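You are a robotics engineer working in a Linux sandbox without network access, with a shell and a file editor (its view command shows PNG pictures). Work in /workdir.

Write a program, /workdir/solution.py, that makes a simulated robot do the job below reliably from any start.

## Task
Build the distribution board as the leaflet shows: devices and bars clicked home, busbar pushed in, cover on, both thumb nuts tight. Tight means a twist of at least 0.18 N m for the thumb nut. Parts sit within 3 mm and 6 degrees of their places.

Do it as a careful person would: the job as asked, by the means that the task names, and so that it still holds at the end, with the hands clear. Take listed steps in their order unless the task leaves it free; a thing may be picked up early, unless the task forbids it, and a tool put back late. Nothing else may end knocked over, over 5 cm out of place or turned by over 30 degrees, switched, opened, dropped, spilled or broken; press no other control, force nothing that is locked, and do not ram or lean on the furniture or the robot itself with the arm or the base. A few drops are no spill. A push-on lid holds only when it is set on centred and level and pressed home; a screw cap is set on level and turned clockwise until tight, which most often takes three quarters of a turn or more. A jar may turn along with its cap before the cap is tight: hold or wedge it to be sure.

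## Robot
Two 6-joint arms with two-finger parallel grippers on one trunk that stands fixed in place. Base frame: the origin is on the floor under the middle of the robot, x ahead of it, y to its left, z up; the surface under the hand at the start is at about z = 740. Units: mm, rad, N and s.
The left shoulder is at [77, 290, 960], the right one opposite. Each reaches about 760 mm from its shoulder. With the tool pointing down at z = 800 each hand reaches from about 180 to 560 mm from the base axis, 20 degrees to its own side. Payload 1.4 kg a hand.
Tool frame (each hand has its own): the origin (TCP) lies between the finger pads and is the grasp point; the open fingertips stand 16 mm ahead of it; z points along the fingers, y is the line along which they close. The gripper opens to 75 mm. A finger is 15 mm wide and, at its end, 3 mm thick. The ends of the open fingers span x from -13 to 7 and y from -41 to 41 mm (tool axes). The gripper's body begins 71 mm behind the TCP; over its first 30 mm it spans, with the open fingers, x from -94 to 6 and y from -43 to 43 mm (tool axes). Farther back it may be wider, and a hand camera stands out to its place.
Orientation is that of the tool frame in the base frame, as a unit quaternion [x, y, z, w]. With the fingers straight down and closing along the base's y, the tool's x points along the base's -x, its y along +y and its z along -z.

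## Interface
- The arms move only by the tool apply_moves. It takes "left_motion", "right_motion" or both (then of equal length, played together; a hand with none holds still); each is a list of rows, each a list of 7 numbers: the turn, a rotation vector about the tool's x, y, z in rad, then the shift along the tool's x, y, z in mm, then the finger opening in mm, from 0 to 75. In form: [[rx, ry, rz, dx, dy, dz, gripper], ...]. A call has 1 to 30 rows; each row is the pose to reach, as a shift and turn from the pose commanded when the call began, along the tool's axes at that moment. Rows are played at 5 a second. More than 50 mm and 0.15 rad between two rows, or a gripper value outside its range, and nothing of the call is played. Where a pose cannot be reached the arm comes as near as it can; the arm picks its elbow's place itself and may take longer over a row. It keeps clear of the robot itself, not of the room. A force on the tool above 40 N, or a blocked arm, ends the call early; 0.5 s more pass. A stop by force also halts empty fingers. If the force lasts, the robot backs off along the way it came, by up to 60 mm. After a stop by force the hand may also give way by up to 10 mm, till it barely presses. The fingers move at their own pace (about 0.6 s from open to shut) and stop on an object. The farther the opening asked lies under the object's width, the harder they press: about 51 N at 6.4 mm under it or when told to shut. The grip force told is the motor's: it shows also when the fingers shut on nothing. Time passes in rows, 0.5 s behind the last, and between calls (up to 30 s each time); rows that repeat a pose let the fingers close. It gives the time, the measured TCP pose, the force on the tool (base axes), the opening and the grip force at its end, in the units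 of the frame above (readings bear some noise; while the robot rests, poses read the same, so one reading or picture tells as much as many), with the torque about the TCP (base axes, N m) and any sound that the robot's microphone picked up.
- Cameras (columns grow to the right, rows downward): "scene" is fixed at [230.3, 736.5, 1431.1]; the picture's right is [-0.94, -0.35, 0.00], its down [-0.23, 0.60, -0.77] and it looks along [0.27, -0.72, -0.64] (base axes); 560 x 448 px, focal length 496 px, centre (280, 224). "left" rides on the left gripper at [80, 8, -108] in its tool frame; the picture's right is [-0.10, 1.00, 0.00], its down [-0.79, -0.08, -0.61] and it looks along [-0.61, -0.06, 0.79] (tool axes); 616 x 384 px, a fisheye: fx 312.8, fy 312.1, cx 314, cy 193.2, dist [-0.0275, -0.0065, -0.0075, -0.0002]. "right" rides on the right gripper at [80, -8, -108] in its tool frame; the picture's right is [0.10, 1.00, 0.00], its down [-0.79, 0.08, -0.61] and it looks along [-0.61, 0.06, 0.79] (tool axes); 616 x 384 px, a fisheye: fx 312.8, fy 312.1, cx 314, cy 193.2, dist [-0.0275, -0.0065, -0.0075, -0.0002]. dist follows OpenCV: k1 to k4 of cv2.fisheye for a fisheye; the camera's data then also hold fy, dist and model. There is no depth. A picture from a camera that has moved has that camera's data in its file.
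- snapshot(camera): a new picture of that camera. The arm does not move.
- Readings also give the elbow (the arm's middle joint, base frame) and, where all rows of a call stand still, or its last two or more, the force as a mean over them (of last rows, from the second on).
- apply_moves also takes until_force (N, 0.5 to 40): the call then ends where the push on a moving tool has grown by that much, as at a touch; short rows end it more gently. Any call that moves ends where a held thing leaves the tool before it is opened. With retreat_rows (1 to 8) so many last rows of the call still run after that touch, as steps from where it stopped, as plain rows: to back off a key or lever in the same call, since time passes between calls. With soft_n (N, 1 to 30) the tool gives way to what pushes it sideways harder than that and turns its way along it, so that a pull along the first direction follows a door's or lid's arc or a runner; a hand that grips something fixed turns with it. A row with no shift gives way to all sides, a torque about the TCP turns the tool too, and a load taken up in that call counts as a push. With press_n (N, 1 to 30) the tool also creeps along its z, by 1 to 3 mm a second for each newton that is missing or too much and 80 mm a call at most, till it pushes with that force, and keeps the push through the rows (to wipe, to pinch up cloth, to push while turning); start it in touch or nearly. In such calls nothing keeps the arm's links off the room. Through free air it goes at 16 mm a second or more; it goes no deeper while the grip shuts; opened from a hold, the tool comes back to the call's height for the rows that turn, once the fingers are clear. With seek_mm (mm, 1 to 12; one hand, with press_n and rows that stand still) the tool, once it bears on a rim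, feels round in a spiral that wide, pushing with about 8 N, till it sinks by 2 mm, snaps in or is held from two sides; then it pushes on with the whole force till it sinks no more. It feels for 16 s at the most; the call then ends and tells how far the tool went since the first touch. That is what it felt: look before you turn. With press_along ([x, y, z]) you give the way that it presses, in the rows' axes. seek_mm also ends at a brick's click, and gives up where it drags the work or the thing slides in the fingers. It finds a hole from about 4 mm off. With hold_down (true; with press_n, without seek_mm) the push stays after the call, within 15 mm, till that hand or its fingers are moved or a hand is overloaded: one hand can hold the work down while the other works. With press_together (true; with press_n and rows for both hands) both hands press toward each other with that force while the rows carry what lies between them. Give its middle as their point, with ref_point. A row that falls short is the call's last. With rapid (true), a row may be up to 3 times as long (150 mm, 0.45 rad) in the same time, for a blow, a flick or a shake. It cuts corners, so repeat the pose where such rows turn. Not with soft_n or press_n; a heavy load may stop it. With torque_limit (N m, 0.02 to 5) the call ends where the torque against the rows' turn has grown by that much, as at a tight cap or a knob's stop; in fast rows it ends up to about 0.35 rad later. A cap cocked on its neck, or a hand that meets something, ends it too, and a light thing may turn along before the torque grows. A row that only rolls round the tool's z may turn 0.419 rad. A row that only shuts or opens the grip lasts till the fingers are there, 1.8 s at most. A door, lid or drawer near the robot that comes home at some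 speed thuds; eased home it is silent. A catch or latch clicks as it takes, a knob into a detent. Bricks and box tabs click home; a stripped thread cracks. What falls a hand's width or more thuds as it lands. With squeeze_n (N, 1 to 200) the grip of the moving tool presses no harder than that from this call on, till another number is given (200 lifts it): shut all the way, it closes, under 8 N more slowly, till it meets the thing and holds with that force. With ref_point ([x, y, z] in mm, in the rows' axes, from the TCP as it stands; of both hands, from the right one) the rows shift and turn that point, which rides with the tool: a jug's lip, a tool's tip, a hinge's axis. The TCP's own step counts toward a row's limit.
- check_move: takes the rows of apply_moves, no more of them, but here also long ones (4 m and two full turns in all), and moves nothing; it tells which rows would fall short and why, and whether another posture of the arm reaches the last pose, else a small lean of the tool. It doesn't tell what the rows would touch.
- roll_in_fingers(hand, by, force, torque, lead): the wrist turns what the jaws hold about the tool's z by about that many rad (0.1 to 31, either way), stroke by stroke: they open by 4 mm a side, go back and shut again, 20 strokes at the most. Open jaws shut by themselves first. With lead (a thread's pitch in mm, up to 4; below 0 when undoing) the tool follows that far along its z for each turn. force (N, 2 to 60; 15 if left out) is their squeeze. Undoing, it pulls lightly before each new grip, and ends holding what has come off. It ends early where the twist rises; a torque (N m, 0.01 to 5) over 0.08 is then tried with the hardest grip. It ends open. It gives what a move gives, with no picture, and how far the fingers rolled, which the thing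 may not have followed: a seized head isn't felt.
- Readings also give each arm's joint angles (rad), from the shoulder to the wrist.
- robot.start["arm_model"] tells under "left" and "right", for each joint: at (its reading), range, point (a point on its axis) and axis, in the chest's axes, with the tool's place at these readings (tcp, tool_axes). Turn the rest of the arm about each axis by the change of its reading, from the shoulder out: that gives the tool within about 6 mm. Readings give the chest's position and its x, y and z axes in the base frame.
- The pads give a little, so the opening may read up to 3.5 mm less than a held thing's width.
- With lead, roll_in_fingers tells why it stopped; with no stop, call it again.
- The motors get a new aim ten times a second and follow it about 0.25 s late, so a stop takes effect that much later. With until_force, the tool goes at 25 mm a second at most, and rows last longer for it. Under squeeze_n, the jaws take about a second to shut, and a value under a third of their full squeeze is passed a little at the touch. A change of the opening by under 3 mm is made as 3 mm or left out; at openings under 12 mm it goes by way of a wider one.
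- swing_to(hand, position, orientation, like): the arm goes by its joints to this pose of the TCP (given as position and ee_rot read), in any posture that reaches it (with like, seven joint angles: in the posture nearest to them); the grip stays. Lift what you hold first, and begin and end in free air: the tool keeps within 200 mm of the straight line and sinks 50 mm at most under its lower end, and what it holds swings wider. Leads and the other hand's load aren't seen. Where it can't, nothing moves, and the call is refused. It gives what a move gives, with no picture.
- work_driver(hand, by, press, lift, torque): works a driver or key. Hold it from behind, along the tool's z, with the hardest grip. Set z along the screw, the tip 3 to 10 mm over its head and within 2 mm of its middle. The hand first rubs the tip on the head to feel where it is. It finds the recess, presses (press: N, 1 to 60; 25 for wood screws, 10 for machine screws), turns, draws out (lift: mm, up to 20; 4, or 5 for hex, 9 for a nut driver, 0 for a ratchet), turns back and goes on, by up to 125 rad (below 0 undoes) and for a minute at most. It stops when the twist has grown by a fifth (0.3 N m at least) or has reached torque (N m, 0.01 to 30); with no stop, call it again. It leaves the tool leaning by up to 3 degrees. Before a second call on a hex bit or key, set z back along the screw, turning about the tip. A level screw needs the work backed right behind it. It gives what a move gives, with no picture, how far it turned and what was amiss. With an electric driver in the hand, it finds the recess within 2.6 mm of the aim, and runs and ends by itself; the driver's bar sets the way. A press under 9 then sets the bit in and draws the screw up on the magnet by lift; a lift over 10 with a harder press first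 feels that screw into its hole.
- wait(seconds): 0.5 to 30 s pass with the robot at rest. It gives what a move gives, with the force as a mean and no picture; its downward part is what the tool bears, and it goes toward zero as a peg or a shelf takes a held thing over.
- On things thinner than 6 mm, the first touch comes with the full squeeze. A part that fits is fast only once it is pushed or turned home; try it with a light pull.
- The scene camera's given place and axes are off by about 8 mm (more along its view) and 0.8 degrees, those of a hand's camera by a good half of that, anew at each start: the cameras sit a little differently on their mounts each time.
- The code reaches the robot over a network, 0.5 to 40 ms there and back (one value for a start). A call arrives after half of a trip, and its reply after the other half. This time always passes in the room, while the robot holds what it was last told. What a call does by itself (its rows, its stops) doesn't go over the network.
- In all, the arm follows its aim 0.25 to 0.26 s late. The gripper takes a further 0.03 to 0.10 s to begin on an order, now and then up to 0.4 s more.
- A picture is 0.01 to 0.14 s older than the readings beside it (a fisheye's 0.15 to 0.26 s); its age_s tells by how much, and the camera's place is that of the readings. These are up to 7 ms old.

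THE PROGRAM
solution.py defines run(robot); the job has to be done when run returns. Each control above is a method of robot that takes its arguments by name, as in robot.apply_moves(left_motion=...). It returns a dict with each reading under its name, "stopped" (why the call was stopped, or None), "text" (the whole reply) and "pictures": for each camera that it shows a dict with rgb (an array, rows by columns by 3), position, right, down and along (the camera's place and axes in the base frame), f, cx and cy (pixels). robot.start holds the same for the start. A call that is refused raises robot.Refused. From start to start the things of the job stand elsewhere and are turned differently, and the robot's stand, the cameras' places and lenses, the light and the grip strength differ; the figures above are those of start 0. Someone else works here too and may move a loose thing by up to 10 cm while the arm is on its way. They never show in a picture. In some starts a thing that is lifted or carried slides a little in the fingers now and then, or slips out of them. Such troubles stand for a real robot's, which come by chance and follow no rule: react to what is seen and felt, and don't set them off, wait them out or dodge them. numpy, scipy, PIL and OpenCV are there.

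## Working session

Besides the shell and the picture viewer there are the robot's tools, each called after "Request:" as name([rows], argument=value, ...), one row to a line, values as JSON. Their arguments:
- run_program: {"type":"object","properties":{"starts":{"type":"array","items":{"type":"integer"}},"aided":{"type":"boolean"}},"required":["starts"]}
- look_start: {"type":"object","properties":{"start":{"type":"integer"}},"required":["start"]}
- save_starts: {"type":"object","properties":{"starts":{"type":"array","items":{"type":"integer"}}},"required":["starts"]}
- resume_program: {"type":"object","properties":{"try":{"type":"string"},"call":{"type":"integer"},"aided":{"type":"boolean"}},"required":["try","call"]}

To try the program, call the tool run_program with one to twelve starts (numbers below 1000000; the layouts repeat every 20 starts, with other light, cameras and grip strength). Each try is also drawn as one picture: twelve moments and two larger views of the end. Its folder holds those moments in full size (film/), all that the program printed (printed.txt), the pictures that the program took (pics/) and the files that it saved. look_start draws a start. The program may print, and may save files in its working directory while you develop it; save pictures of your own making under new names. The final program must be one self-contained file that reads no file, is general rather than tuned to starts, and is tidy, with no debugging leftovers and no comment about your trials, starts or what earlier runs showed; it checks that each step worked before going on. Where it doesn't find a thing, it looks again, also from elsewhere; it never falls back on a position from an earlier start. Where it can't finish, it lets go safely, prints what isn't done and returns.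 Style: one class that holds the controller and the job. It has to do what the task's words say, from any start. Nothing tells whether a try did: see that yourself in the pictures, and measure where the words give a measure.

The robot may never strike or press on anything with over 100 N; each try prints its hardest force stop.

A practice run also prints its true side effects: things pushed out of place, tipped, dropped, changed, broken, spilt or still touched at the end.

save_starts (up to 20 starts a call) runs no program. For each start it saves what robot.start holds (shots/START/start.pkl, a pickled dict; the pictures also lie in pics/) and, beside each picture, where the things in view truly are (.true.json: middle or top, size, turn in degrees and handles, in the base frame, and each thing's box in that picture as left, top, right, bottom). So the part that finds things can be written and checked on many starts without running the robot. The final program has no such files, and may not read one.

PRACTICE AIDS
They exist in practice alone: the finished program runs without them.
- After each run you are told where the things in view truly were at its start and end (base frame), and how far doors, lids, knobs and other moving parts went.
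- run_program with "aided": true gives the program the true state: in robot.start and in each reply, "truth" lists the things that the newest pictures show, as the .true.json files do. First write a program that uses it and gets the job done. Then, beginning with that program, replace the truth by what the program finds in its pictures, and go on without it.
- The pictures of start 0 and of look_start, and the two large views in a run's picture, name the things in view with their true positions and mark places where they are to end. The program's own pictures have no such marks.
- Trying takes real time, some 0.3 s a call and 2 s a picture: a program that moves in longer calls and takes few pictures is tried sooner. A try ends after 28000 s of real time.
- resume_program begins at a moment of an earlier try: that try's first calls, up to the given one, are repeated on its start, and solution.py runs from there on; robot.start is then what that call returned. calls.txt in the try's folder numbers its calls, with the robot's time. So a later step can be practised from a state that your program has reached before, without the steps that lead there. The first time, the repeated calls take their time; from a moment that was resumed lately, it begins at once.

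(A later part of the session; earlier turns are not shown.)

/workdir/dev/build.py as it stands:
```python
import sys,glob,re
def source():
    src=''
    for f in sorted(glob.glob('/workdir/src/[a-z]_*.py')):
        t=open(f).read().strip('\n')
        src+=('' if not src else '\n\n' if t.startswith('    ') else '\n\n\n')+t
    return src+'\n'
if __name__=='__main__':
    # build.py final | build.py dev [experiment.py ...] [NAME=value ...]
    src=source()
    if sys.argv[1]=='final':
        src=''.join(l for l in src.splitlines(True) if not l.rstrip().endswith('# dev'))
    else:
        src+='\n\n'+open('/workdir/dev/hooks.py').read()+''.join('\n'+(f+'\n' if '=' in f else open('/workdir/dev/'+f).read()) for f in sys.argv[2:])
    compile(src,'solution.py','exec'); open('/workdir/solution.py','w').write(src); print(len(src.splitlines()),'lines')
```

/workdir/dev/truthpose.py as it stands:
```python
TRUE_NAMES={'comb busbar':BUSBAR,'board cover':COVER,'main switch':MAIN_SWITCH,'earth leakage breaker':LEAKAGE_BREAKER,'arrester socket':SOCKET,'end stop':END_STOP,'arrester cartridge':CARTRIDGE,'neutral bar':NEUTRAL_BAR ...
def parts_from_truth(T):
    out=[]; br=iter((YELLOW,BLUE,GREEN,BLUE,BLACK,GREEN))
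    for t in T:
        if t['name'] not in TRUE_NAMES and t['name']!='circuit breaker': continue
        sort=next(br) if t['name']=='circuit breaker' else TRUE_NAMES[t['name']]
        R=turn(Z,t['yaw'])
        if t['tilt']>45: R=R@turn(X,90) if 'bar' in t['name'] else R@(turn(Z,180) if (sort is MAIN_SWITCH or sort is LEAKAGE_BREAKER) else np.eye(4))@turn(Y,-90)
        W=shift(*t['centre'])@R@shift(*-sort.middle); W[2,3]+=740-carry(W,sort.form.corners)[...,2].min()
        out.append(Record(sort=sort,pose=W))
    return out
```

Request:
run_program(starts=[336,337,338,339,340,341,342,343,351,352,354,355])

```text
start 336: the program ran to its end; ended at 1918 s after 1415 calls; force stops 0; side effects: none; picture: runs/047_start336/film.png
truly, at the start (base frame, mm): comb busbar middle [639.0, -4.0, 747.0], turned 95.0 degrees; board cover middle [676.0, -373.0, 751.0], turned 179.0 degrees; main switch middle [482.0, 407.0, 758.0], turned 59.0 degrees; earth leakage breaker middle [739.0, 217.0, 758.0], turned -2.0 degrees; circuit breaker middle [652.0, 315.0, 777.0], turned -70.0 degrees; circuit breaker middle [608.0, 182.0, 777.0], turned -109.0 degrees; circuit breaker middle [540.0, 231.0, 777.0], turned -93.0 degrees; circuit breaker middle [391.0, 233.0, 777.0], turned -97.0 degrees; circuit breaker middle [388.0, 301.0, 777.0], turned -73.0 degrees; circuit breaker middle [508.0, 291.0, 777.0], turned -80.0 degrees; arrester socket middle [596.0, -229.0, 749.0], turned -5.0 degrees; end stop middle [219.0, -119.0, 745.0], turned 112.0 degrees; arrester cartridge middle [369.0, -55.0, 747.0], turned -174.0 degrees; neutral bar middle [349.0, -322.0, 747.0], turned 139.0 degrees; earth bar middle [377.0, 9.0, 747.0], turned 98.0 degrees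; thumb nut middle [486.0, -352.0, 746.0], turned 120.0 degrees
truly, at the end (base frame, mm): comb busbar middle [448.0, -45.0, 776.0], turned -90.0 degrees; board cover middle [495.0, -31.0, 809.0], turned -90.0 degrees; main switch middle [495.0, 56.0, 788.0], turned -90.0 degrees; earth leakage breaker middle [495.0, 20.0, 788.0], turned -90.0 degrees; circuit breaker middle [495.0, -7.0, 788.0], turned -90.0 degrees; circuit breaker middle [495.0, -61.0, 788.0], turned -90.0 degrees; circuit breaker middle [495.0, -43.0, 788.0], turned -90.0 degrees; circuit breaker middle [495.0, -25.0, 788.0], turned -90.0 degrees; circuit breaker middle [495.0, -79.0, 788.0], turned -90.0 degrees; circuit breaker middle [495.0, -97.0, 788.0], turned -90.0 degrees; arrester socket middle [495.0, -115.0, 782.0], turned -90.0 degrees; end stop middle [495.0, -129.0, 768.0], turned -90.0 degrees; arrester cartridge middle [495.0, -116.0, 813.0], turned -90.0 degrees; thumb nut middle [495.0, -162.0, 807.0], turned 109.0 degrees; thumb nut middle [495.0, 102.0, 807.0], turned 172.0 degrees

start 337: the program ran to its end; ended at 1618 s after 1229 calls; force stops 0; side effects: none; picture: runs/047_start337/film.png
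truly, at the start (base frame, mm): comb busbar middle [647.0, -52.0, 747.0], turned 88.0 degrees; board cover middle [629.0, -413.0, 751.0], turned -174.0 degrees; main switch middle [339.0, 234.0, 758.0], turned 60.0 degrees; earth leakage breaker middle [328.0, 106.0, 758.0], turned -50.0 degrees; circuit breaker middle [543.0, 230.0, 777.0], turned -111.0 degrees; circuit breaker middle [469.0, 162.0, 777.0], turned -92.0 degrees; circuit breaker middle [447.0, 230.0, 777.0], turned -90.0 degrees; circuit breaker middle [438.0, 328.0, 777.0], turned -78.0 degrees; circuit breaker middle [447.0, 280.0, 777.0], turned -90.0 degrees; circuit breaker middle [575.0, 295.0, 777.0], turned -106.0 degrees; arrester socket middle [318.0, -155.0, 749.0], turned -67.0 degrees; end stop middle [494.0, -248.0, 745.0], turned 147.0 degrees; arrester cartridge middle [429.0, -305.0, 747.0], turned 82.0 degrees; neutral bar middle [578.0, -241.0, 747.0], turned 17.0 degrees; earth bar middle [602.0, 154.0, 747.0], turned -45.0 degrees; thumb nut middle [332.0, -25.0, 746.0], turned 106.0 degrees
truly, at the end (base frame, mm): comb busbar middle [448.0, -43.0, 776.0], turned -90.0 degrees; board cover middle [495.0, -31.0, 809.0], turned -90.0 degrees; main switch middle [495.0, 56.0, 788.0], turned -90.0 degrees; earth leakage breaker middle [495.0, 20.0, 788.0], turned -90.0 degrees; circuit breaker middle [495.0, -7.0, 788.0], turned -90.0 degrees; circuit breaker middle [495.0, -25.0, 788.0], turned -90.0 degrees; circuit breaker middle [495.0, -43.0, 788.0], turned -90.0 degrees; circuit breaker middle [495.0, -61.0, 788.0], turned -90.0 degrees; circuit breaker middle [495.0, -79.0, 788.0], turned -91.0 degrees; circuit breaker middle [495.0, -97.0, 788.0], turned -90.0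 degrees; arrester socket middle [495.0, -115.0, 782.0], turned -90.0 degrees; arrester cartridge middle [495.0, -115.0, 813.0], turned -90.0 degrees; thumb nut middle [495.0, 102.0, 807.0], turned 126.0 degrees; thumb nut middle [495.0, -162.0, 807.0], turned -158.0 degrees

start 338: the program ran to its end; ended at 2354 s after 1816 calls; force stops 0; side effects: none; picture: runs/047_start338/film.png
truly, at the start (base frame, mm): comb busbar middle [584.0, -251.0, 747.0], turned 44.0 degrees; board cover middle [439.0, -427.0, 751.0], turned 12.0 degrees; main switch middle [335.0, 62.0, 758.0], turned 133.0 degrees; earth leakage breaker middle [295.0, 236.0, 758.0], turned 53.0 degrees; circuit breaker middle [580.0, 268.0, 777.0], turned -91.0 degrees; circuit breaker middle [541.0, 131.0, 777.0], turned -123.0 degrees; circuit breaker middle [446.0, 121.0, 777.0], turned -119.0 degrees; circuit breaker middle [448.0, 322.0, 777.0], turned -101.0 degrees; circuit breaker middle [417.0, 240.0, 777.0], turned -117.0 degrees; circuit breaker middle [601.0, 184.0, 777.0], turned -90.0 degrees; arrester socket middle [312.0, -69.0, 749.0], turned -119.0 degrees; end stop middle [262.0, -176.0, 745.0], turned -144.0 degrees; arrester cartridge middle [380.0, -270.0, 747.0], turned -173.0 degrees; neutral bar middle [693.0, -245.0, 747.0], turned -179.0 degrees; earth bar middle [677.0, 320.0, 747.0], turned -31.0 degrees; thumb nut middle [354.0, -180.0, 746.0], turned -87.0 degrees
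truly, at the end (base frame, mm): comb busbar middle [448.0, -92.0, 776.0], turned -90.0 degrees; board cover middle [494.0, -79.0, 809.0], turned -90.0 degrees; main switch middle [495.0, 6.0, 788.0], turned -90.0 degrees; earth leakage breaker middle [495.0, -30.0, 788.0], turned -90.0 degrees; circuit breaker middle [495.0, -57.0, 788.0], turned -90.0 degrees; circuit breaker middle [495.0, -111.0, 788.0], turned -90.0 degrees; circuit breaker middle [495.0, -93.0, 788.0], turned -90.0 degrees; circuit breaker middle [495.0, -75.0, 788.0], turned -90.0 degrees; circuit breaker middle [495.0, -129.0, 788.0], turned -90.0 degrees; circuit breaker middle [495.0, -147.0, 788.0], turned -90.0 degrees; arrester socket middle [495.0, -165.0, 782.0], turned -90.0 degrees; arrester cartridge middle [495.0, -165.0, 813.0], turned -90.0 degrees; thumb nut middle [495.0, 52.0, 807.0], turned 99.0 degrees; thumb nut middle [495.0, -212.0, 807.0], turned -120.0 degrees

start 339: the program ran to its end; ended at 1830 s after 1375 calls; force stops 0; side effects: none; picture: runs/047_start339/film.png
truly, at the start (base frame, mm): comb busbar middle [357.0, -91.0, 747.0], turned 136.0 degrees; board cover middle [443.0, -417.0, 751.0], turned -2.0 degrees; main switch middle [320.0, 33.0, 758.0], turned 164.0 degrees; earth leakage breaker middle [641.0, 60.0, 777.0], turned 1.0 degrees; circuit breaker middle [554.0, 227.0, 777.0], turned -112.0 degrees; circuit breaker middle [545.0, 158.0, 777.0], turned -102.0 degrees; circuit breaker middle [444.0, 154.0, 777.0], turned -100.0 degrees; circuit breaker middle [461.0, 359.0, 777.0], turned -126.0 degrees; circuit breaker middle [332.0, 287.0, 777.0], turned -116.0 degrees; circuit breaker middle [557.0, 325.0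, 777.0], turned -110.0 degrees; arrester socket middle [379.0, -184.0, 749.0], turned -141.0 degrees; end stop middle [271.0, -212.0, 745.0], turned 71.0 degrees; arrester cartridge middle [635.0, -23.0, 747.0], turned 24.0 degrees; neutral bar middle [620.0, -193.0, 747.0], turned 52.0 degrees; earth bar middle [645.0, 344.0, 747.0], turned 99.0 degrees; thumb nut middle [443.0, -270.0, 746.0], turned 32.0 degrees
truly, at the end (base frame, mm): comb busbar middle [448.0, -42.0, 776.0], turned -90.0 degrees; board cover middle [495.0, -29.0, 809.0], turned -91.0 degrees; main switch middle [495.0, 56.0, 788.0], turned -90.0 degrees; earth leakage breaker middle [495.0, 20.0, 788.0], turned -90.0 degrees; circuit breaker middle [495.0, -7.0, 788.0], turned -90.0 degrees; circuit breaker middle [495.0, -25.0, 788.0], turned -90.0 degrees; circuit breaker middle [495.0, -43.0, 788.0], turned -90.0 degrees; circuit breaker middle [495.0, -61.0, 788.0], turned -90.0 degrees; circuit breaker middle [495.0, -79.0, 788.0], turned -90.0 degrees; circuit breaker middle [495.0, -97.0, 788.0], turned -90.0 degrees; arrester socket middle [495.0, -115.0, 782.0], turned -90.0 degrees; end stop middle [495.0, -129.0, 768.0], turned -90.0 degrees; arrester cartridge middle [495.0, -116.0, 814.0], turned -90.0 degrees; thumb nut middle [495.0, 102.0, 807.0], turned -29.0 degrees; thumb nut middle [495.0, -162.0, 807.0], turned 76.0 degrees; folded orange t-shirt middle [-33.0, 689.0, 769.0], turned 1.0 degrees

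start 340: the program ran to its end; ended at 1743 s after 1295 calls; force stops 0; side effects: none; picture: runs/047_start340/film.png
truly, at the start (base frame, mm): comb busbar middle [634.0, -9.0, 747.0], turned -99.0 degrees; board cover middle [593.0, -426.0, 751.0], turned 4.0 degrees; main switch middle [457.0, 382.0, 758.0], turned 11.0 degrees; earth leakage breaker middle [328.0, -39.0, 758.0], turned 179.0 degrees; circuit breaker middle [635.0, 300.0, 777.0], turned -114.0 degrees; circuit breaker middle [533.0, 124.0, 777.0], turned -89.0 degrees; circuit breaker middle [350.0, 192.0, 777.0], turned -97.0 degrees; circuit breaker middle [389.0, 286.0, 777.0], turned -90.0 degrees; circuit breaker middle [349.0, 122.0, 777.0], turned -84.0 degrees; circuit breaker middle [495.0, 176.0, 777.0], turned -61.0 degrees; arrester socket middle [341.0, -409.0, 749.0], turned 178.0 degrees; end stop middle [242.0, -192.0, 745.0], turned -166.0 degrees; arrester cartridge middle [332.0, -146.0, 747.0], turned -19.0 degrees; neutral bar middle [546.0, -283.0, 747.0], turned -140.0 degrees; earth bar middle [624.0, 142.0, 747.0], turned 73.0 degrees; thumb nut middle [386.0, -252.0, 746.0], turned -71.0 degrees
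truly, at the end (base frame, mm): comb busbar middle [448.0, -94.0, 776.0], turned -90.0 degrees; board cover middle [495.0, -81.0, 809.0], turned -90.0 degrees; main switch middle [495.0, 6.0, 788.0], turned -90.0 degrees; earth leakage breaker middle [495.0, -30.0, 788.0], turned -90.0 degrees; circuit breaker middle [495.0, -57.0, 788.0], turned -90.0 degrees; circuit breaker middle [495.0, -75.0, 788.0], turned -90.0 degrees; circuit breaker middle [495.0, -147.0, 788.0], turned -90.0 degrees; circuit breaker middle [495.0, -111.0, 788.0], turned -90.0 degrees; circuit breaker middle [495.0, -129.0, 788.0], turned -90.0 degrees; circuit breaker middle [495.0, -93.0, 788.0], turned -90.0 degrees; arrester socket middle [495.0, -165.0, 782.0], turned -90.0 degrees; arrester cartridge middle [495.0, -165.0, 814.0], turned -90.0 degrees; thumb nut middle [495.0, 52.0, 807.0], turned 88.0 degrees; thumb nut middle [495.0, -212.0, 807.0], turned -75.0 degrees

start 341: the program ran to its end; ended at 1520 s after 1139 calls; force stops 0; side effects: none; picture: runs/047_start341/film.png
truly, at the start (base frame, mm): comb busbar middle [292.0, -39.0, 747.0], turned 146.0 degrees; board cover middle [523.0, -412.0, 751.0], turned -160.0 degrees; main switch middle [684.0, 323.0, 758.0], turned -112.0 degrees; earth leakage breaker middle [590.0, 214.0, 777.0], turned -97.0 degrees; circuit breaker middle [552.0, 362.0, 777.0], turned -67.0 degrees; circuit breaker middle [639.0, 74.0, 777.0], turned -110.0 degrees; circuit breaker middle [477.0, 216.0, 777.0], turned -115.0 degrees; circuit breaker middle [340.0, 339.0, 777.0], turned -77.0 degrees; circuit breaker middle [448.0, 305.0, 777.0], turned -68.0 degrees; circuit breaker middle [552.0, 282.0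, 777.0], turned -91.0 degrees; arrester socket middle [331.0, 94.0, 749.0], turned 105.0 degrees; end stop middle [591.0, -231.0, 745.0], turned -13.0 degrees; arrester cartridge middle [259.0, -182.0, 747.0], turned 148.0 degrees; neutral bar middle [613.0, -71.0, 747.0], turned -101.0 degrees; earth bar middle [399.0, 212.0, 747.0], turned -84.0 degrees; thumb nut middle [331.0, -239.0, 746.0], turned -105.0 degrees
truly, at the end (base frame, mm): comb busbar middle [448.0, -44.0, 776.0], turned -90.0 degrees; board cover middle [496.0, -30.0, 809.0], turned -90.0 degrees; main switch middle [495.0, 56.0, 788.0], turned -90.0 degrees; earth leakage breaker middle [495.0, 20.0, 788.0], turned -90.0 degrees; circuit breaker middle [495.0, -7.0, 788.0], turned -90.0 degrees; circuit breaker middle [495.0, -61.0, 788.0], turned -90.0 degrees; circuit breaker middle [495.0, -97.0, 788.0], turned -90.0 degrees; circuit breaker middle [495.0, -25.0, 788.0], turned -90.0 degrees; circuit breaker middle [495.0, -79.0, 788.0], turned -90.0 degrees; circuit breaker middle [495.0, -43.0, 788.0], turned -90.0 degrees; arrester socket middle [495.0, -115.0, 782.0], turned -91.0 degrees; arrester cartridge middle [495.0, -115.0, 813.0], turned -90.0 degrees; thumb nut middle [495.0, 102.0, 807.0], turned -65.0 degrees; thumb nut middle [495.0, -162.0, 807.0], turned 150.0 degrees; folded orange t-shirt middle [-33.0, 689.0, 769.0], turned 1.0 degrees; folded orange t-shirt middle [-36.0, 696.0, 749.0], turned -1.0 degrees

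start 342: the program ran to its end; ended at 1823 s after 1329 calls; force stops 0; side effects: none; picture: runs/047_start342/film.png
truly, at the start (base frame, mm): comb busbar middle [640.0, -85.0, 747.0], turned -75.0 degrees; board cover middle [512.0, -382.0, 751.0], turned -176.0 degrees; main switch middle [432.0, 163.0, 758.0], turned 87.0 degrees; earth leakage breaker middle [655.0, 172.0, 758.0], turned -87.0 degrees; circuit breaker middle [453.0, 374.0, 777.0], turned -75.0 degrees; circuit breaker middle [561.0, 171.0, 777.0], turned -100.0 degrees; circuit breaker middle [476.0, 236.0, 777.0], turned -91.0 degrees; circuit breaker middle [408.0, 320.0, 777.0], turned -89.0 degrees; circuit breaker middle [448.0, 277.0, 777.0], turned -82.0 degrees; circuit breaker middle [542.0, 290.0, 777.0], turned -120.0 degrees; arrester socket middle [303.0, -27.0, 749.0], turned 45.0 degrees; end stop middle [390.0, -43.0, 745.0], turned 179.0 degrees; arrester cartridge middle [523.0, -268.0, 747.0], turned 42.0 degrees; neutral bar middle [705.0, -264.0, 747.0], turned -26.0 degrees; earth bar middle [226.0, 147.0, 747.0], turned -132.0 degrees; thumb nut middle [625.0, -195.0, 746.0], turned 43.0 degrees
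truly, at the end (base frame, mm): comb busbar middle [448.0, -42.0, 776.0], turned -90.0 degrees; board cover middle [495.0, -31.0, 809.0], turned -90.0 degrees; main switch middle [495.0, 56.0, 788.0], turned -90.0 degrees; earth leakage breaker middle [495.0, 20.0, 788.0], turned -90.0 degrees; circuit breaker middle [495.0, -7.0, 788.0], turned -90.0 degrees; circuit breaker middle [495.0, -25.0, 788.0], turned -90.0 degrees; circuit breaker middle [495.0, -97.0, 788.0], turned -90.0 degrees; circuit breaker middle [495.0, -61.0, 788.0], turned -90.0 degrees; circuit breaker middle [495.0, -79.0, 788.0], turned -90.0 degrees; circuit breaker middle [495.0, -43.0, 788.0], turned -90.0 degrees; arrester socket middle [495.0, -115.0, 782.0], turned -90.0 degrees; arrester cartridge middle [495.0, -115.0, 814.0], turned -90.0 degrees; thumb nut middle [495.0, -162.0, 807.0], turned -10.0 degrees; thumb nut middle [495.0, 102.0, 807.0], turned 161.0 degrees

start 343: the program ran to its end; ended at 1700 s after 1257 calls; force stops 0; side effects: none; picture: runs/047_start343/film.png
truly, at the start (base frame, mm): comb busbar middle [643.0, -132.0, 747.0], turned -90.0 degrees; board cover middle [622.0, -460.0, 751.0], turned 173.0 degrees; main switch middle [341.0, 158.0, 758.0], turned -116.0 degrees; earth leakage breaker middle [460.0, 121.0, 758.0], turned 157.0 degrees; circuit breaker middle [553.0, 290.0, 777.0], turned -70.0 degrees; circuit breaker middle [638.0, 31.0, 777.0], turned -95.0 degrees; circuit breaker middle [487.0, 188.0, 777.0], turned -85.0 degrees; circuit breaker middle [420.0, 325.0, 777.0], turned -81.0 degrees; circuit breaker middle [408.0, 251.0, 777.0], turned -117.0 degrees; circuit breaker middle [596.0, 200.0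, 777.0], turned -94.0 degrees; arrester socket middle [310.0, -96.0, 749.0], turned 161.0 degrees; end stop middle [598.0, -286.0, 745.0], turned -133.0 degrees; arrester cartridge middle [339.0, -305.0, 747.0], turned 86.0 degrees; neutral bar middle [488.0, -293.0, 747.0], turned -174.0 degrees; earth bar middle [643.0, 133.0, 747.0], turned 147.0 degrees; thumb nut middle [359.0, -226.0, 746.0], turned -79.0 degrees
truly, at the end (base frame, mm): comb busbar middle [448.0, -91.0, 776.0], turned -90.0 degrees; board cover middle [495.0, -81.0, 809.0], turned -90.0 degrees; main switch middle [495.0, 6.0, 788.0], turned -90.0 degrees; earth leakage breaker middle [495.0, -30.0, 788.0], turned -90.0 degrees; circuit breaker middle [495.0, -57.0, 788.0], turned -90.0 degrees; circuit breaker middle [495.0, -111.0, 788.0], turned -90.0 degrees; circuit breaker middle [495.0, -93.0, 788.0], turned -90.0 degrees; circuit breaker middle [495.0, -75.0, 788.0], turned -90.0 degrees; circuit breaker middle [495.0, -129.0, 788.0], turned -90.0 degrees; circuit breaker middle [495.0, -147.0, 788.0], turned -90.0 degrees; arrester socket middle [495.0, -165.0, 782.0], turned -90.0 degrees; end stop middle [495.0, -179.0, 768.0], turned -90.0 degrees; arrester cartridge middle [495.0, -165.0, 813.0], turned -90.0 degrees; thumb nut middle [495.0, -212.0, 807.0], turned 151.0 degrees; thumb nut middle [495.0, 52.0, 807.0], turned -90.0 degrees

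start 351: the program ran to its end; ended at 2020 s after 1458 calls; force stops 0; side effects: none; picture: runs/047_start351/film.png
truly, at the start (base frame, mm): comb busbar middle [661.0, -84.0, 747.0], turned 91.0 degrees; board cover middle [656.0, -487.0, 751.0], turned 0.0 degrees; main switch middle [533.0, 364.0, 758.0], turned 118.0 degrees; earth leakage breaker middle [709.0, 340.0, 758.0], turned -179.0 degrees; circuit breaker middle [627.0, 269.0, 777.0], turned -92.0 degrees; circuit breaker middle [604.0, 161.0, 777.0], turned -82.0 degrees; circuit breaker middle [480.0, 153.0, 777.0], turned -99.0 degrees; circuit breaker middle [369.0, 209.0, 777.0], turned -91.0 degrees; circuit breaker middle [473.0, 219.0, 777.0], turned -93.0 degrees; circuit breaker middle [529.0, 278.0, 777.0], turned -104.0 degrees; arrester socket middle [418.0, -82.0, 749.0], turned -168.0 degrees; end stop middle [385.0, 62.0, 745.0], turned 62.0 degrees; arrester cartridge middle [456.0, -323.0, 747.0], turned 5.0 degrees; neutral bar middle [629.0, -267.0, 747.0], turned -156.0 degrees; earth bar middle [292.0, 120.0, 747.0], turned -91.0 degrees; thumb nut middle [347.0, -200.0, 746.0], turned 179.0 degrees
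truly, at the end (base frame, mm): comb busbar middle [498.0, -93.0, 776.0], turned -90.0 degrees; board cover middle [545.0, -79.0, 809.0], turned -90.0 degrees; main switch middle [545.0, 6.0, 788.0], turned -90.0 degrees; earth leakage breaker middle [545.0, -30.0, 788.0], turned -90.0 degrees; circuit breaker middle [545.0, -57.0, 788.0], turned -90.0 degrees; circuit breaker middle [545.0, -111.0, 788.0], turned -90.0 degrees; circuit breaker middle [545.0, -93.0, 788.0], turned -90.0 degrees; circuit breaker middle [545.0, -75.0, 788.0], turned -90.0 degrees; circuit breaker middle [545.0, -129.0, 788.0], turned -90.0 degrees; circuit breaker middle [545.0, -147.0, 788.0], turned -90.0 degrees; arrester socket middle [545.0, -165.0, 782.0], turned -90.0 degrees; end stop middle [545.0, -179.0, 768.0], turned 90.0 degrees; arrester cartridge middle [545.0, -166.0, 813.0], turned -90.0 degrees; thumb nut middle [545.0, -212.0, 807.0], turned -176.0 degrees; thumb nut middle [545.0, 52.0, 807.0], turned 91.0 degrees

start 352: the program ran to its end; ended at 1816 s after 1343 calls; force stops 0; side effects: none; picture: runs/047_start352/film.png
truly, at the start (base frame, mm): comb busbar middle [638.0, -38.0, 747.0], turned -99.0 degrees; board cover middle [619.0, -477.0, 751.0], turned -13.0 degrees; main switch middle [670.0, 149.0, 758.0], turned -36.0 degrees; earth leakage breaker middle [548.0, 127.0, 777.0], turned -85.0 degrees; circuit breaker middle [441.0, 268.0, 777.0], turned -82.0 degrees; circuit breaker middle [495.0, 73.0, 777.0], turned -96.0 degrees; circuit breaker middle [451.0, 127.0, 777.0], turned -97.0 degrees; circuit breaker middle [347.0, 188.0, 777.0], turned -92.0 degrees; circuit breaker middle [439.0, 186.0, 777.0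], turned -60.0 degrees; circuit breaker middle [630.0, 63.0, 777.0], turned -76.0 degrees; arrester socket middle [366.0, -186.0, 749.0], turned 108.0 degrees; end stop middle [634.0, -284.0, 745.0], turned 118.0 degrees; arrester cartridge middle [363.0, -98.0, 747.0], turned 3.0 degrees; neutral bar middle [626.0, -196.0, 747.0], turned 59.0 degrees; earth bar middle [302.0, -46.0, 747.0], turned -173.0 degrees; thumb nut middle [568.0, -334.0, 746.0], turned 52.0 degrees
truly, at the end (base frame, mm): comb busbar middle [448.0, -141.0, 776.0], turned -90.0 degrees; board cover middle [496.0, -131.0, 809.0], turned -90.0 degrees; main switch middle [495.0, -44.0, 788.0], turned -90.0 degrees; earth leakage breaker middle [495.0, -80.0, 788.0], turned -90.0 degrees; circuit breaker middle [495.0, -107.0, 788.0], turned -90.0 degrees; circuit breaker middle [495.0, -125.0, 788.0], turned -90.0 degrees; circuit breaker middle [495.0, -143.0, 788.0], turned -90.0 degrees; circuit breaker middle [495.0, -161.0, 788.0], turned -90.0 degrees; circuit breaker middle [495.0, -179.0, 788.0], turned -90.0 degrees; circuit breaker middle [495.0, -197.0, 788.0], turned -90.0 degrees; arrester socket middle [495.0, -215.0, 782.0], turned -90.0 degrees; end stop middle [495.0, -229.0, 768.0], turned -90.0 degrees; arrester cartridge middle [495.0, -215.0, 813.0], turned -91.0 degrees; earth bar middle [559.0, -185.0, 759.0], turned -90.0 degrees; thumb nut middle [495.0, -262.0, 807.0], turned 4.0 degrees; thumb nut middle [495.0, 2.0, 807.0], turned -11.0 degrees

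start 354: the program ran to its end; ended at 2112 s after 1499 calls; force stops 0; side effects: none; picture: runs/047_start354/film.png
truly, at the start (base frame, mm): comb busbar middle [668.0, 24.0, 747.0], turned 93.0 degrees; board cover middle [456.0, -391.0, 751.0], turned 6.0 degrees; main switch middle [649.0, 227.0, 758.0], turned 17.0 degrees; earth leakage breaker middle [465.0, 508.0, 758.0], turned 62.0 degrees; circuit breaker middle [660.0, 337.0, 777.0], turned -89.0 degrees; circuit breaker middle [512.0, 229.0, 777.0], turned -68.0 degrees; circuit breaker middle [330.0, 249.0, 777.0], turned -106.0 degrees; circuit breaker middle [552.0, 401.0, 777.0], turned -124.0 degrees; circuit breaker middle [464.0, 308.0, 777.0], turned -86.0 degrees; circuit breaker middle [542.0, 347.0, 777.0], turned -89.0 degrees; arrester socket middle [304.0, -7.0, 749.0], turned -88.0 degrees; end stop middle [387.0, -84.0, 745.0], turned -177.0 degrees; arrester cartridge middle [460.0, -254.0, 747.0], turned 131.0 degrees; neutral bar middle [317.0, -156.0, 747.0], turned 29.0 degrees; earth bar middle [385.0, 76.0, 747.0], turned 85.0 degrees; thumb nut middle [276.0, -96.0, 746.0], turned -130.0 degrees
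truly, at the end (base frame, mm): comb busbar middle [448.0, 8.0, 776.0], turned -90.0 degrees; board cover middle [495.0, 19.0, 809.0], turned -90.0 degrees; main switch middle [495.0, 106.0, 788.0], turned -90.0 degrees; earth leakage breaker middle [495.0, 70.0, 788.0], turned -90.0 degrees; circuit breaker middle [495.0, 43.0, 788.0], turned -90.0 degrees; circuit breaker middle [495.0, -11.0, 788.0], turned -90.0 degrees; circuit breaker middle [495.0, -47.0, 788.0], turned -89.0 degrees; circuit breaker middle [495.0, 25.0, 788.0], turned -90.0 degrees; circuit breaker middle [495.0, -29.0, 788.0], turned -90.0 degrees; circuit breaker middle [495.0, 7.0, 788.0], turned -90.0 degrees; arrester socket middle [495.0, -65.0, 782.0], turned -90.0 degrees; end stop middle [495.0, -79.0, 768.0], turned -90.0 degrees; arrester cartridge middle [495.0, -65.0, 813.0], turned -90.0 degrees; thumb nut middle [495.0, 152.0, 807.0], turned -150.0 degrees; thumb nut middle [495.0, -112.0, 807.0], turned -69.0 degrees

start 355: the program ran to its end; ended at 1664 s after 1225 calls; force stops 0; side effects: none; picture: runs/047_start355/film.png
truly, at the start (base frame, mm): comb busbar middle [619.0, 12.0, 747.0], turned 91.0 degrees; board cover middle [539.0, -370.0, 751.0], turned -153.0 degrees; main switch middle [345.0, 327.0, 758.0], turned -80.0 degrees; earth leakage breaker middle [330.0, 115.0, 758.0], turned -87.0 degrees; circuit breaker middle [593.0, 419.0, 777.0], turned -73.0 degrees; circuit breaker middle [560.0, 242.0, 777.0], turned -89.0 degrees; circuit breaker middle [366.0, 225.0, 777.0], turned -112.0 degrees; circuit breaker middle [391.0, 408.0, 777.0], turned -71.0 degrees; circuit breaker middle [510.0, 280.0, 777.0], turned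 -88.0 degrees; circuit breaker middle [455.0, 340.0, 777.0], turned -109.0 degrees; arrester socket middle [289.0, -74.0, 749.0], turned -80.0 degrees; end stop middle [456.0, -186.0, 745.0], turned 38.0 degrees; arrester cartridge middle [665.0, -19.0, 747.0], turned 174.0 degrees; neutral bar middle [360.0, 19.0, 747.0], turned -101.0 degrees; earth bar middle [483.0, 427.0, 747.0], turned -129.0 degrees; thumb nut middle [708.0, -182.0, 746.0], turned 163.0 degrees
truly, at the end (base frame, mm): comb busbar middle [448.0, 5.0, 776.0], turned -90.0 degrees; board cover middle [495.0, 21.0, 809.0], turned -90.0 degrees; main switch middle [495.0, 106.0, 788.0], turned -90.0 degrees; earth leakage breaker middle [495.0, 70.0, 788.0], turned -90.0 degrees; circuit breaker middle [495.0, 43.0, 788.0], turned -90.0 degrees; circuit breaker middle [495.0, 25.0, 788.0], turned -90.0 degrees; circuit breaker middle [495.0, 7.0, 788.0], turned -89.0 degrees; circuit breaker middle [495.0, -11.0, 788.0], turned -90.0 degrees; circuit breaker middle [495.0, -29.0, 788.0], turned -90.0 degrees; circuit breaker middle [495.0, -47.0, 788.0], turned -90.0 degrees; arrester socket middle [495.0, -65.0, 782.0], turned -90.0 degrees; end stop middle [495.0, -79.0, 768.0], turned -90.0 degrees; arrester cartridge middle [495.0, -65.0, 813.0], turned -90.0 degrees; thumb nut middle [495.0, -112.0, 807.0], turned 151.0 degrees; thumb nut middle [495.0, 152.0, 807.0], turned 172.0 degrees; folded orange t-shirt middle [-33.0, 739.0, 769.0], turned 1.0 degrees
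```

```bash
cd /workdir; python dev/build.py final; cmp solution.py tmp/final_1555.py && echo same; cat tmp/walk1.txt | cut -c1-260; cat dev/ev.sh; for r in runs/047_*; do echo "$r: lost $(grep -c ' LOST ' $r/log.txt) replan $(grep -c REPLAN $r/log.txt) blocked $(grep -c BLOCKED $r/log.txt) noroute $(grep -c 'NO ROUTE' $r/log.txt) notentered $(grep -c 'ENTERED False' $r/log.txt) press $(grep -c ' PRESS ' $r/log.txt) search $(grep -c SEARCH $r/log.txt) nuttop $(grep -c 'NUT top' $r/log.txt) missed $(grep -c 'NUT MISSED' $r/log.txt) wont $(grep -c 'WONT' $r/log.txt) none $(grep -c ' NONE' $r/log.txt) plans $(grep -c ' PLAN' $r/log.txt)"; done
```

```text
2424 lines
same
1001 [495.  20.] OK 28 moves 68s  <DRAG earth leakage > <NUT ends 80 -100> <NUT ends 60 -120>
1002 [495.  20.] OK 29 moves 57s  <NUT ends 125 -100> <NUT ends 70 -110>
1003 [495. -30.] OK 29 moves 87s  <NUT ends 115 -110> <NUT ends 65 -115>
1004 [ 445. -180.] OK 25 moves 333s  <NUT ends 120 -105> <NUT ends 115 -110>
1005 [445.  70.] OK 27 moves 195s  <NUT ends 85 -95> <NUT ends 115 -110>
1006 [ 495. -130.] OK 27 moves 76s  <NUT ends 40 -50> <NUT ends 75 -105>
1007 [445.  20.] OK 28 moves 86s  <NUT ends 80 -100> <NUT ends 70 -110>
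1008 [495. -80.] OK 28 moves 66s  <NUT ends 55 -80> <NUT ends 85 -95>
1009 [445. -30.] OK 27 moves 74s  <NUT ends 70 -110> <NUT ends 95 -85>
1010 [445.  20.] OK 27 moves 91s  <NUT ends 85 -95> <NUT ends 115 -110>
1011 [ 495. -180.] OK 28 moves 82s  <NUT ends 55 -80> <NUT ends 70 -110>
1012 [ 495. -180.] OK 29 moves 92s  <NUT ends 55 -80> <NUT ends 110 -115>
1013 [545. -80.] OK 30 moves 91s  <DRAG cover> <NUT ends 30 -60> <NUT ends 120 -105>
1014 [495. -80.] OK 30 moves 90s  <NUT ends 55 -80> <NUT ends 90 -90>
1015 [ 495. -130.] OK 30 moves 98s  <NUT ends 35 -55> <NUT ends 120 -105>
1016 [495.  70.] OK 24 moves 61s  <NUT ends 105 -120> <NUT ends 80 -100>
1017 [545. -80.] OK 30 moves 59s  <DRAG busbar> <NUT ends 35 -55> <NUT ends 120 -105>
1018 [ 495. -180.] OK 30 moves 56s  <NUT ends 50 -85> <NUT ends 115 -110>
1019 [ 495. -180.] OK 26 moves 43s  <DRAG cover> <NUT ends 50 -85> <NUT ends 65 -115>
1020 [495.  20.] OK 29 moves 39s  <NUT ends 80 -100> <NUT ends 105 -120>
1021 [495. -80.] OK 28 moves 53s  <DRAG earth bar> <NUT ends 60 -75> <NUT ends 90 -90>
1022 [445. -80.] OK 26 moves 45s  <NUT ends 70 -110> <NUT ends 130 -95>
1023 [495.  20.] OK 27 moves 45s  <NUT ends 120 -105> <NUT ends 105 -75>
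1024 [495.  70.] OK 27 moves 45s  <DRAG earth bar> <NUT ends 60 -120> <NUT ends 85 -95>
1025 [545. -30.] OK 30 moves 42s  <NUT ends 70 -65> <NUT ends 60 -75>
1026 [495. -30.] OK 27 moves 43s  <DRAG earth leakage > <NUT ends 75 -105> <NUT ends 105 -120>
1027 [ 445. -180.] OK 24 moves 43s  <NUT ends 75 -105> <NUT ends 110 -115>
1028 [545.  70.] OK 27 moves 36s  <DRAG arrester cartr> <NUT ends 90 -90> <NUT ends 60 -75>
1029 [ 545. -180.] OK 30 moves 44s  <DRAG cover> <NUT ends 30 -60> <NUT ends 165 -60>
1030 [495.  20.] OK 25 moves 37s  <NUT ends 125 -100> <NUT ends 105 -120>
1031 [495.  70.] OK 28 moves 40s  <NUT ends 60 -120> <NUT ends 85 -95>
1032 [545. -30.] OK 31 moves 43s  <DRAG busbar> <NUT ends 40 -50> <NUT ends 50 -85>
1033 [545. -80.] OK 30 moves 44s  <DRAG earth leakage > <NUT ends 35 -55> <NUT ends 125 -100>
1034 [545.  20.] OK 26 moves 34s  <NUT ends 150 -75> <NUT ends 80 -55>
1035 [495.  20.] OK 25 moves 39s  <NUT ends 125 -100> <NUT ends 105 -120>
1036 [ 495. -180.] OK 30 moves 43s  <NUT ends 95 -85> <NUT ends 75 -105>
1037 [495.  70.] OK 28 moves 41s  <NUT ends 80 -100> <NUT ends 75 -105>
1038 [495. -80.] OK 28 moves 46s  <NUT ends 50 -85> <NUT ends 60 -120>
1039 [ 545. -180.] OK 28 moves 46s  <DRAG cover> <NUT ends 35 -55> <NUT ends 105 -120>
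#!/bin/bash
# ev.sh run [from] [to] : events only
awk -v a=${2:-0} -v b=${3:-99999} '$1>=a && $1<=b' /workdir/runs/$1/log.txt | grep -E "PLAN|LOST|NONE|pop|EARLY|WONT|FOUND|ODD|HUNT|DRAG|DROP|GONE|BLOCKED|Error|force on|SHOVE|CHECK " | awk '!($2=="FOUND" && $1<150)' | sed -E 's/ real [0-9]+ cpu [0-9]+//; s/np.float64//g; s/(\.[0-9])[0-9]+/\1/g; s/\.0?([] ])/\1/g; s/ +/ /g; s/\[ /[/g; s/ \]/]/g; s/; the commanded.*//; s/earth leakage breaker/RCD/; s/ breaker//; s/arrester //; s/ skew 0//; s/ rows \[[^]]*\]//; s/ w [0-9.]+ g [0-9.]+//; s/\[\(.*\)\]//; s/right/R/; s/left/L/' | cut -c1-110
runs/047_start336: lost 0 replan 0 blocked 0 noroute 0 notentered 1 press 1 search 5 nuttop 2 missed 0 wont 0 none 0 plans 29
runs/047_start337: lost 0 replan 0 blocked 0 noroute 0 notentered 1 press 2 search 0 nuttop 2 missed 0 wont 0 none 0 plans 27
runs/047_start338: lost 5 replan 1 blocked 0 noroute 0 notentered 13 press 3 search 6 nuttop 2 missed 0 wont 0 none 0 plans 46
runs/047_start339: lost 0 replan 1 blocked 0 noroute 0 notentered 0 press 4 search 1 nuttop 2 missed 0 wont 0 none 0 plans 31
runs/047_start340: lost 0 replan 0 blocked 0 noroute 0 notentered 1 press 2 search 0 nuttop 2 missed 0 wont 0 none 0 plans 32
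runs/047_start341: lost 0 replan 0 blocked 0 noroute 0 notentered 0 press 2 search 0 nuttop 2 missed 0 wont 0 none 0 plans 25
runs/047_start342: lost 0 replan 0 blocked 0 noroute 2 notentered 0 press 2 search 0 nuttop 2 missed 0 wont 0 none 0 plans 33
runs/047_start343: lost 0 replan 0 blocked 0 noroute 0 notentered 0 press 5 search 0 nuttop 2 missed 0 wont 0 none 0 plans 27
runs/047_start351: lost 1 replan 0 blocked 0 noroute 0 notentered 0 press 4 search 4 nuttop 4 missed 0 wont 0 none 0 plans 32
runs/047_start352: lost 0 replan 0 blocked 0 noroute 0 notentered 1 press 4 search 1 nuttop 2 missed 0 wont 0 none 0 plans 28
runs/047_start354: lost 4 replan 1 blocked 0 noroute 0 notentered 0 press 3 search 6 nuttop 2 missed 0 wont 0 none 0 plans 36
runs/047_start355: lost 0 replan 1 blocked 0 noroute 0 notentered 0 press 2 search 1 nuttop 2 missed 0 wont 0 none 0 plans 30
```

```bash
cd /workdir; bash dev/ev.sh 047_start338 | head -70; grep "ENTERED False" runs/047_start338/log.txt | awk '{printf "%s ",$1}'; echo; bash dev/ev.sh 047_start351 | grep -n -B1 -A2 -E "end stop|LOST"
```

```text
188.3 FOUND socket [308.9 -65.7 748.8] [1 0 0] 0.6 1.1
188.3 FOUND green [442.4 126.3 777.5] [0 0 1] 0.6 0.8
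188.3 FOUND blue [537.7 136.4 777.5] [0 0 1] 0.5 0.8
188.3 FOUND black [412.4 246.5 777.5] [0 0 1] 0.6 0.9
188.3 FOUND yellow [575.9 275.2 777.5] [0 0 1] 0.5 0.7
188.3 FOUND busbar [583.1 -247.1 747] [0 0 1] 0.6 0.9
188.3 FOUND green [597.9 190.7 777.5] [0 0 1] 0.6 0.7
188.3 FOUND blue [442.5 329.2 777.5] [0 0 1] 0.6 0.7
188.3 FOUND end stop [259.7 -173.3 744.9] [1 0 0] 0.5 0.5
188.3 FOUND cartridge [378.7 -268.1 746.3] [1 0 0] 0.6 0.5
188.3 FOUND neutral bar [692.5 -240.3 747] [0 1 0] 0.6 0.4
188.3 FOUND earth bar [672.5 328.6 747] [0 1 0] 0.6 0.4
188.3 FOUND thumb nut [352.1 -177.8 746.2] [0 0 1] 0.6 0.7
188.3 FOUND thumb nut [435.2 -255.3 746.2] [0 0 1] 0.6 0.7
188.3 PLAN neutral bar R 29.7 w 21.5 lean 40 40 at [693 -240 747] [366.9 171.7 747]
245.8 PLAN neutral bar L 19 w 56 lean 50 40 at [358 179 747] [280 500 740]
276.9 PLAN neutral bar L 3.2 w 56 lean 35 35 at [279 499 751] seat
337.5 PLAN earth bar L 30.8 w 21.5 lean 35 35 at [673 329 747] [366.9 188.2 747]
366.8 PLAN earth bar R 19.9 w 56 lean 50 40 at [356 182 747] [480 -300 740]
401.1 PLAN earth bar R 2 w 14 lean 0 0 at [480 -300 751] seat
414 LOST earth bar 19.1 14.0
433.8 FOUND earth bar [482 -308 747] [0 1 0] 0.6 0.5
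433.8 PLAN earth bar R 27.9 w 56 lean 10 10 at [482 -308 747] [489.3 -305.3 747]
462.5 PLAN earth bar R 20.2 w 56 lean 50 40 at [476 -300 747] [480 -300 740]
486.7 PLAN earth bar R 2.3 w 56 lean 15 15 at [481 -300 751] seat
545.1 PLAN earth bar R 2.5 w 56 lean 20 20 at [479 -301 751] seat
588.1 PLAN earth bar R 2.7 w 56 lean 25 25 at [478 -300 751] seat
636.3 PLAN earth bar R 2.7 w 56 lean 25 25 at [479 -299 751] seat
683.2 PLAN earth bar R 1.9 w 14 lean 0 0 at [479 -300 751] seat
695.9 LOST earth bar 21.1 14.0
715.4 FOUND earth bar [471.7 -305.1 747] [0 1 0] 0.5 0.5
715.4 PLAN earth bar R 29 w 56 lean 10 10 at [472 -305 747] [273 148.2 747]
743.9 PLAN earth bar R 21 w 56 lean 50 40 at [279 138 747] [480 -300 740]
779.8 PLAN earth bar R 3 w 56 lean 30 30 at [482 -300 751] seat
832.2 PLAN main switch L 7.8 w 44.6 lean 35 55 at [331 66 758] [280 500 740]
862.6 PLAN main switch L 0.9 w 35.4 lean 20 20 at [280 501 778] seat
878 LOST main switch 0 35.4
897 FOUND main switch [363.9 383.6 757.7] [-1 0 0] 0.7 0.9
897 PLAN main switch L 7.7 w 44.6 lean 35 55 at [364 384 758] [360 480 740]
929.3 PLAN main switch L 0.9 w 35.4 lean 20 20 at [360 481 778] seat
967.9 PLAN RCD L 9 w 44.6 lean 5 5 at [288 241 758] [273.4 216.9 757.7]
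990.2 PLAN RCD R 2.3 w 44.6 lean 50 40 at [281 177 758] seat
1039.9 PLAN yellow L 8.1 w 17.6 lean 20 20 at [576 275 778] [300 100 740]
1063.7 PLAN yellow R 1.5 w 44.6 lean 20 20 at [299 100 778] seat
1103.4 PLAN blue L 8 w 17.6 lean 10 10 at [443 329 778] [300 100 740]
1127.1 PLAN blue R 1.4 w 44.6 lean 20 20 at [299 101 778] seat
1146.5 LOST blue 0 44.6
1168.4 FOUND blue [314.3 94.8 777.5] [0 0 1] 0.6 0.8
1168.4 PLAN blue R 1.4 w 44.6 lean 20 20 at [314 95 778] seat
1209.4 PLAN green R 1.7 w 44.6 lean 30 30 at [442 126 778] seat
1241.2 PLAN blue L 8.1 w 17.6 lean 15 15 at [538 136 778] [300 140 740]
1267.9 PLAN blue R 1.5 w 44.6 lean 20 20 at [299 141 778] seat
1303.9 PLAN black R 2.3 w 44.6 lean 45 45 at [412 247 778] seat
1344 PLAN green L 8 w 17.6 lean 25 25 at [598 191 778] [300 140 740]
1371.8 PLAN green R 1.3 w 44.6 lean 0 0 at [300 141 778] seat
1417.9 PLAN socket L 10.4 w 44 lean 5 5 at [309 -66 749] [294.6 170.5 748.8]
1426.6 REPLAN
1473.6 FOUND socket [280.1 -14.6 748.8] [1 0 0] 0.7 1.1
1473.6 PLAN socket L 9.6 w 44 lean 25 65 at [280 -15 749] [280 -300 740]
1500 PLAN socket R 1.4 w 44 lean 0 0 at [279 -299 771] seat
1539.1 PLAN end stop R 14.5 w 52 lean 5 5 at [260 -173 745] [282.9 -316.7 744.9]
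1564.7 PLAN end stop R 5.8 w 52 lean 35 55 at [280 -301 745] seat
1603.1 PLAN cartridge R 12 w 32 lean 5 5 at [379 -268 746] [368 -313.9 746.3]
1628.9 PLAN cartridge R 4.4 w 34 lean 45 45 at [362 -299 746] seat
1683.2 PLAN busbar R 13.4 w 16 lean 15 15 at [583 -247 747] [278.6 -3.7 740]
1709.6 PLAN busbar L 3 w 16 lean 45 45 at [277 -2 747] seat
1731.2 LOST busbar 0 16
1753.8 FOUND busbar [337.9 -24.6 747] [0 0 1] 0.7 1.0
1753.8 PLAN busbar R 4.7 w 16 lean 20 20 at [338 -25 747] seat
1789 PLAN cover R 1.4 w 11 lean 10 10 at [439 -425 751] seat
515.8 523.0 529.4 533.8 566.8 571.2 576.3 610.6 617.8 624.5 659.8 666.2 672.4 
7-168.9 FOUND green [533.1 276 777.5] [0 0 1] 0.5 0.6
8:168.9 FOUND end stop [387.8 58.1 744.9] [1 0 0] 0.5 0.5
9-168.9 FOUND neutral bar [632.1 -275.2 747] [0 1 0] 0.6 0.4
10-168.9 FOUND cartridge [457.8 -328.6 746.3] [1 0 0] 0.6 0.4
--
19-213.9 PLAN busbar R 15.2 w 16 lean 45 45 at [665 -91 747] [300 -104 740]
20:244 LOST busbar 0 16
21-272.5 FOUND busbar [665.5 -40.6 747] [0 0 1] 0.7 0.7
22-272.5 EARLY busbar
--
50-1149.5 PLAN socket R 3 w 44 lean 45 45 at [301 -482 749] seat
51:1187.7 PLAN end stop L 12.2 w 52 lean 35 55 at [388 58 745] [320 -320 740]
52:1217.9 PLAN end stop R 1.4 w 52 lean 0 0 at [318 -319 757] seat
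53-1256.5 PLAN cartridge R 4.5 w 34 lean 45 45 at [458 -329 746] seat
54-1306.7 PLAN busbar L 3 w 16 lean 45 45 at [298 -102 747] seat
```

```bash
cd /workdir; awk '$1>=495 && $1<=545' runs/047_start338/log.txt | cut -c1-150 | grep -v " rows " ; echo; awk '$1>=790 && $1<=832' runs/047_start338/log.txt | cut -c1-150 | grep -v " rows " | grep -v servo
```

```text
495.2 servo [-1.18  0.14 -1.54] [ 0.35  0.   -0.29]
495.9 servo [ 0.3   0.04 -0.64] [ 0.19 -0.01 -0.27]
502.9   #356 view 69 right
502.9 grip 0.41 116.50 [-0.69 -0.09 -0.11  0.12  2.41  0.11]
502.9 local board 0.48 812.00 [-0.34 -0.72  0.34 -0.12  0.14  0.23]
504.4 servo [-0.9  -0.91 -1.76] [ 0.11 -0.17 -0.21]
505.1 servo [ 0.48 -0.95 -0.29] [ 0.11 -0.29 -0.22]
505.8 servo [0.04 0.75 1.75] [-0.    0.26  0.07]
506.5 servo [-0.06  1.32  0.03] [-0.    0.25  0.07]
507.2 servo [-0.05  0.04 -0.71] [-0.23 -0.2   0.01]
507.9 servo [ 0.25  0.41 -0.23] [-0.24 -0.21  0.13]
508.7 servo [0.58 0.84 2.02] [0.33 0.14 0.06]
509.4 servo [ 0.84 -0.51  3.85] [ 0.45  0.27 -0.04]
510.3 SHORT 3.40 0.93 False
511.0 PUSH 10 [-0.66 -0.59  2.17 -0.12 -0.32  0.12]
511.9 PUSH 15 [ 1.23 -0.9   0.81  0.11 -0.31  0.01]
512.6 PUSH 19 [ 0.54 -1.18  0.28 -0.34 -0.33  0.23]
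513.6 PUSH 23 [ 0.38 -2.02 -0.73 -0.47 -0.43  0.1 ]
514.3 PUSH 27 [ 1.16 -3.88 -2.94 -0.92 -0.66  0.18]
515.8 SHORT 3.79 0.82 False
515.8 ENTERED False False
518.6   #375 view 70 right
518.6 grip 0.40 115.50 [-0.61  0.01 -0.24  0.07  6.94 -0.1 ]
518.6 local board 0.50 833.50 [ 1.03  0.08  0.41 -0.05  0.15  0.01]
520.4 servo [-12.17  -1.61  -4.4 ] [ 0.17 -0.19  0.04]
521.5 servo [-18.96  -4.95  -9.78] [-1.76 -0.29  0.11]
522.2 servo [-18.84  -5.16  -9.62] [-1.87 -0.3   0.11]
523.0 servo [-18.51  -5.14  -9.37] [-1.64 -0.29 -0.  ]
523.0 ENTERED False False
525.5   #383 view 71 right
525.5 grip 0.52 94.50 [-3.2  -0.02 -1.43  0.11  6.65 -0.01]
525.5 local board 0.55 801.50 [ 0.78 -0.35  0.02 -0.2   0.06 -0.02]
527.1 servo [-40.77 -10.74  -8.11] [ 0.23 -0.07  0.18]
528.0 servo [-44.42 -11.69  -8.42] [-1.02 -0.18  0.16]
528.7 servo [-44.28 -12.69  -8.73] [-1.14 -0.18  0.04]
529.4 servo [-43.72 -13.08  -8.53] [-1.02 -0.18 -0.07]
529.4 ENTERED False False
532.2   #391 view 72 right
532.2 grip 0.50 92.50 [-1.39  0.07  0.69  0.07  6.65 -0.24]
532.2 local board 0.54 1061.00 [ 0.66 -1.42  0.28 -0.15  0.    0.03]
533.8 servo [-61.76 -17.07  -4.34] [1.11 0.34 0.15]
533.8 ENTERED False False
534.7 CHECKPOINT step 393
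539.7   #396 view 73 right
539.7 grip 0.56 91.50 [-1.1  -0.    1.34 -0.01  1.26  0.06]
540.6 servo [ 0.65  0.79 -0.65] [0.43 0.12 0.09]
542.2 down [0.56 0.86 0.75 0.19 0.06 0.25]

801.4   #622 view 105 right
801.4 grip 0.61 116.50 [-0.53 -0.06  0.82  0.17 -0.15 -0.18]
801.4 local board 0.47 869.50 [ 0.   -0.83  0.39 -0.16  0.03  0.14]
808.4 SHORT 1.01 1.40 False
809.3 PUSH 10 [ 0.07  0.88 -0.2   0.06 -0.03 -0.01]
810.3 PUSH 15 [-0.5   3.01 -1.81  0.42  0.18 -0.08]
811.2 PUSH 19 [-0.21  3.9  -2.61  0.67  0.24  0.13]
811.9 PUSH 23 [-1.88  4.78 -3.99  0.88  0.18 -0.09]
813.6 SHORT 1.59 0.67 False
813.6 ENTERED True False
817.5   #641 view 106 right
817.5 local board 0.52 870.00 [-0.15 -1.04  0.66 -0.3   0.01  0.18]
817.5 INSPECT earth bar 0.53 117.50 [-0.02 -1.04  0.88 -0.09  0.13 -0.35]
817.5 PRESS 0.43 ('right', array([ 0.08,  0.02, -1.  ]))
823.8   #645 view 107 right
823.8 local board 0.65 689.00 [ 1.06  0.08  0.22  0.16 -0.14  0.01]
827.9 PUSH 6 [-1.27 -0.58 -0.63 -0.19 -0.33 -0.21]
828.8 PUSH 14 [-1.19 -0.04  0.82 -0.25 -0.42 -0.2 ]
829.7 PUSH 20 [-1.89  1.29  3.08 -0.46 -0.56 -0.2 ]
```

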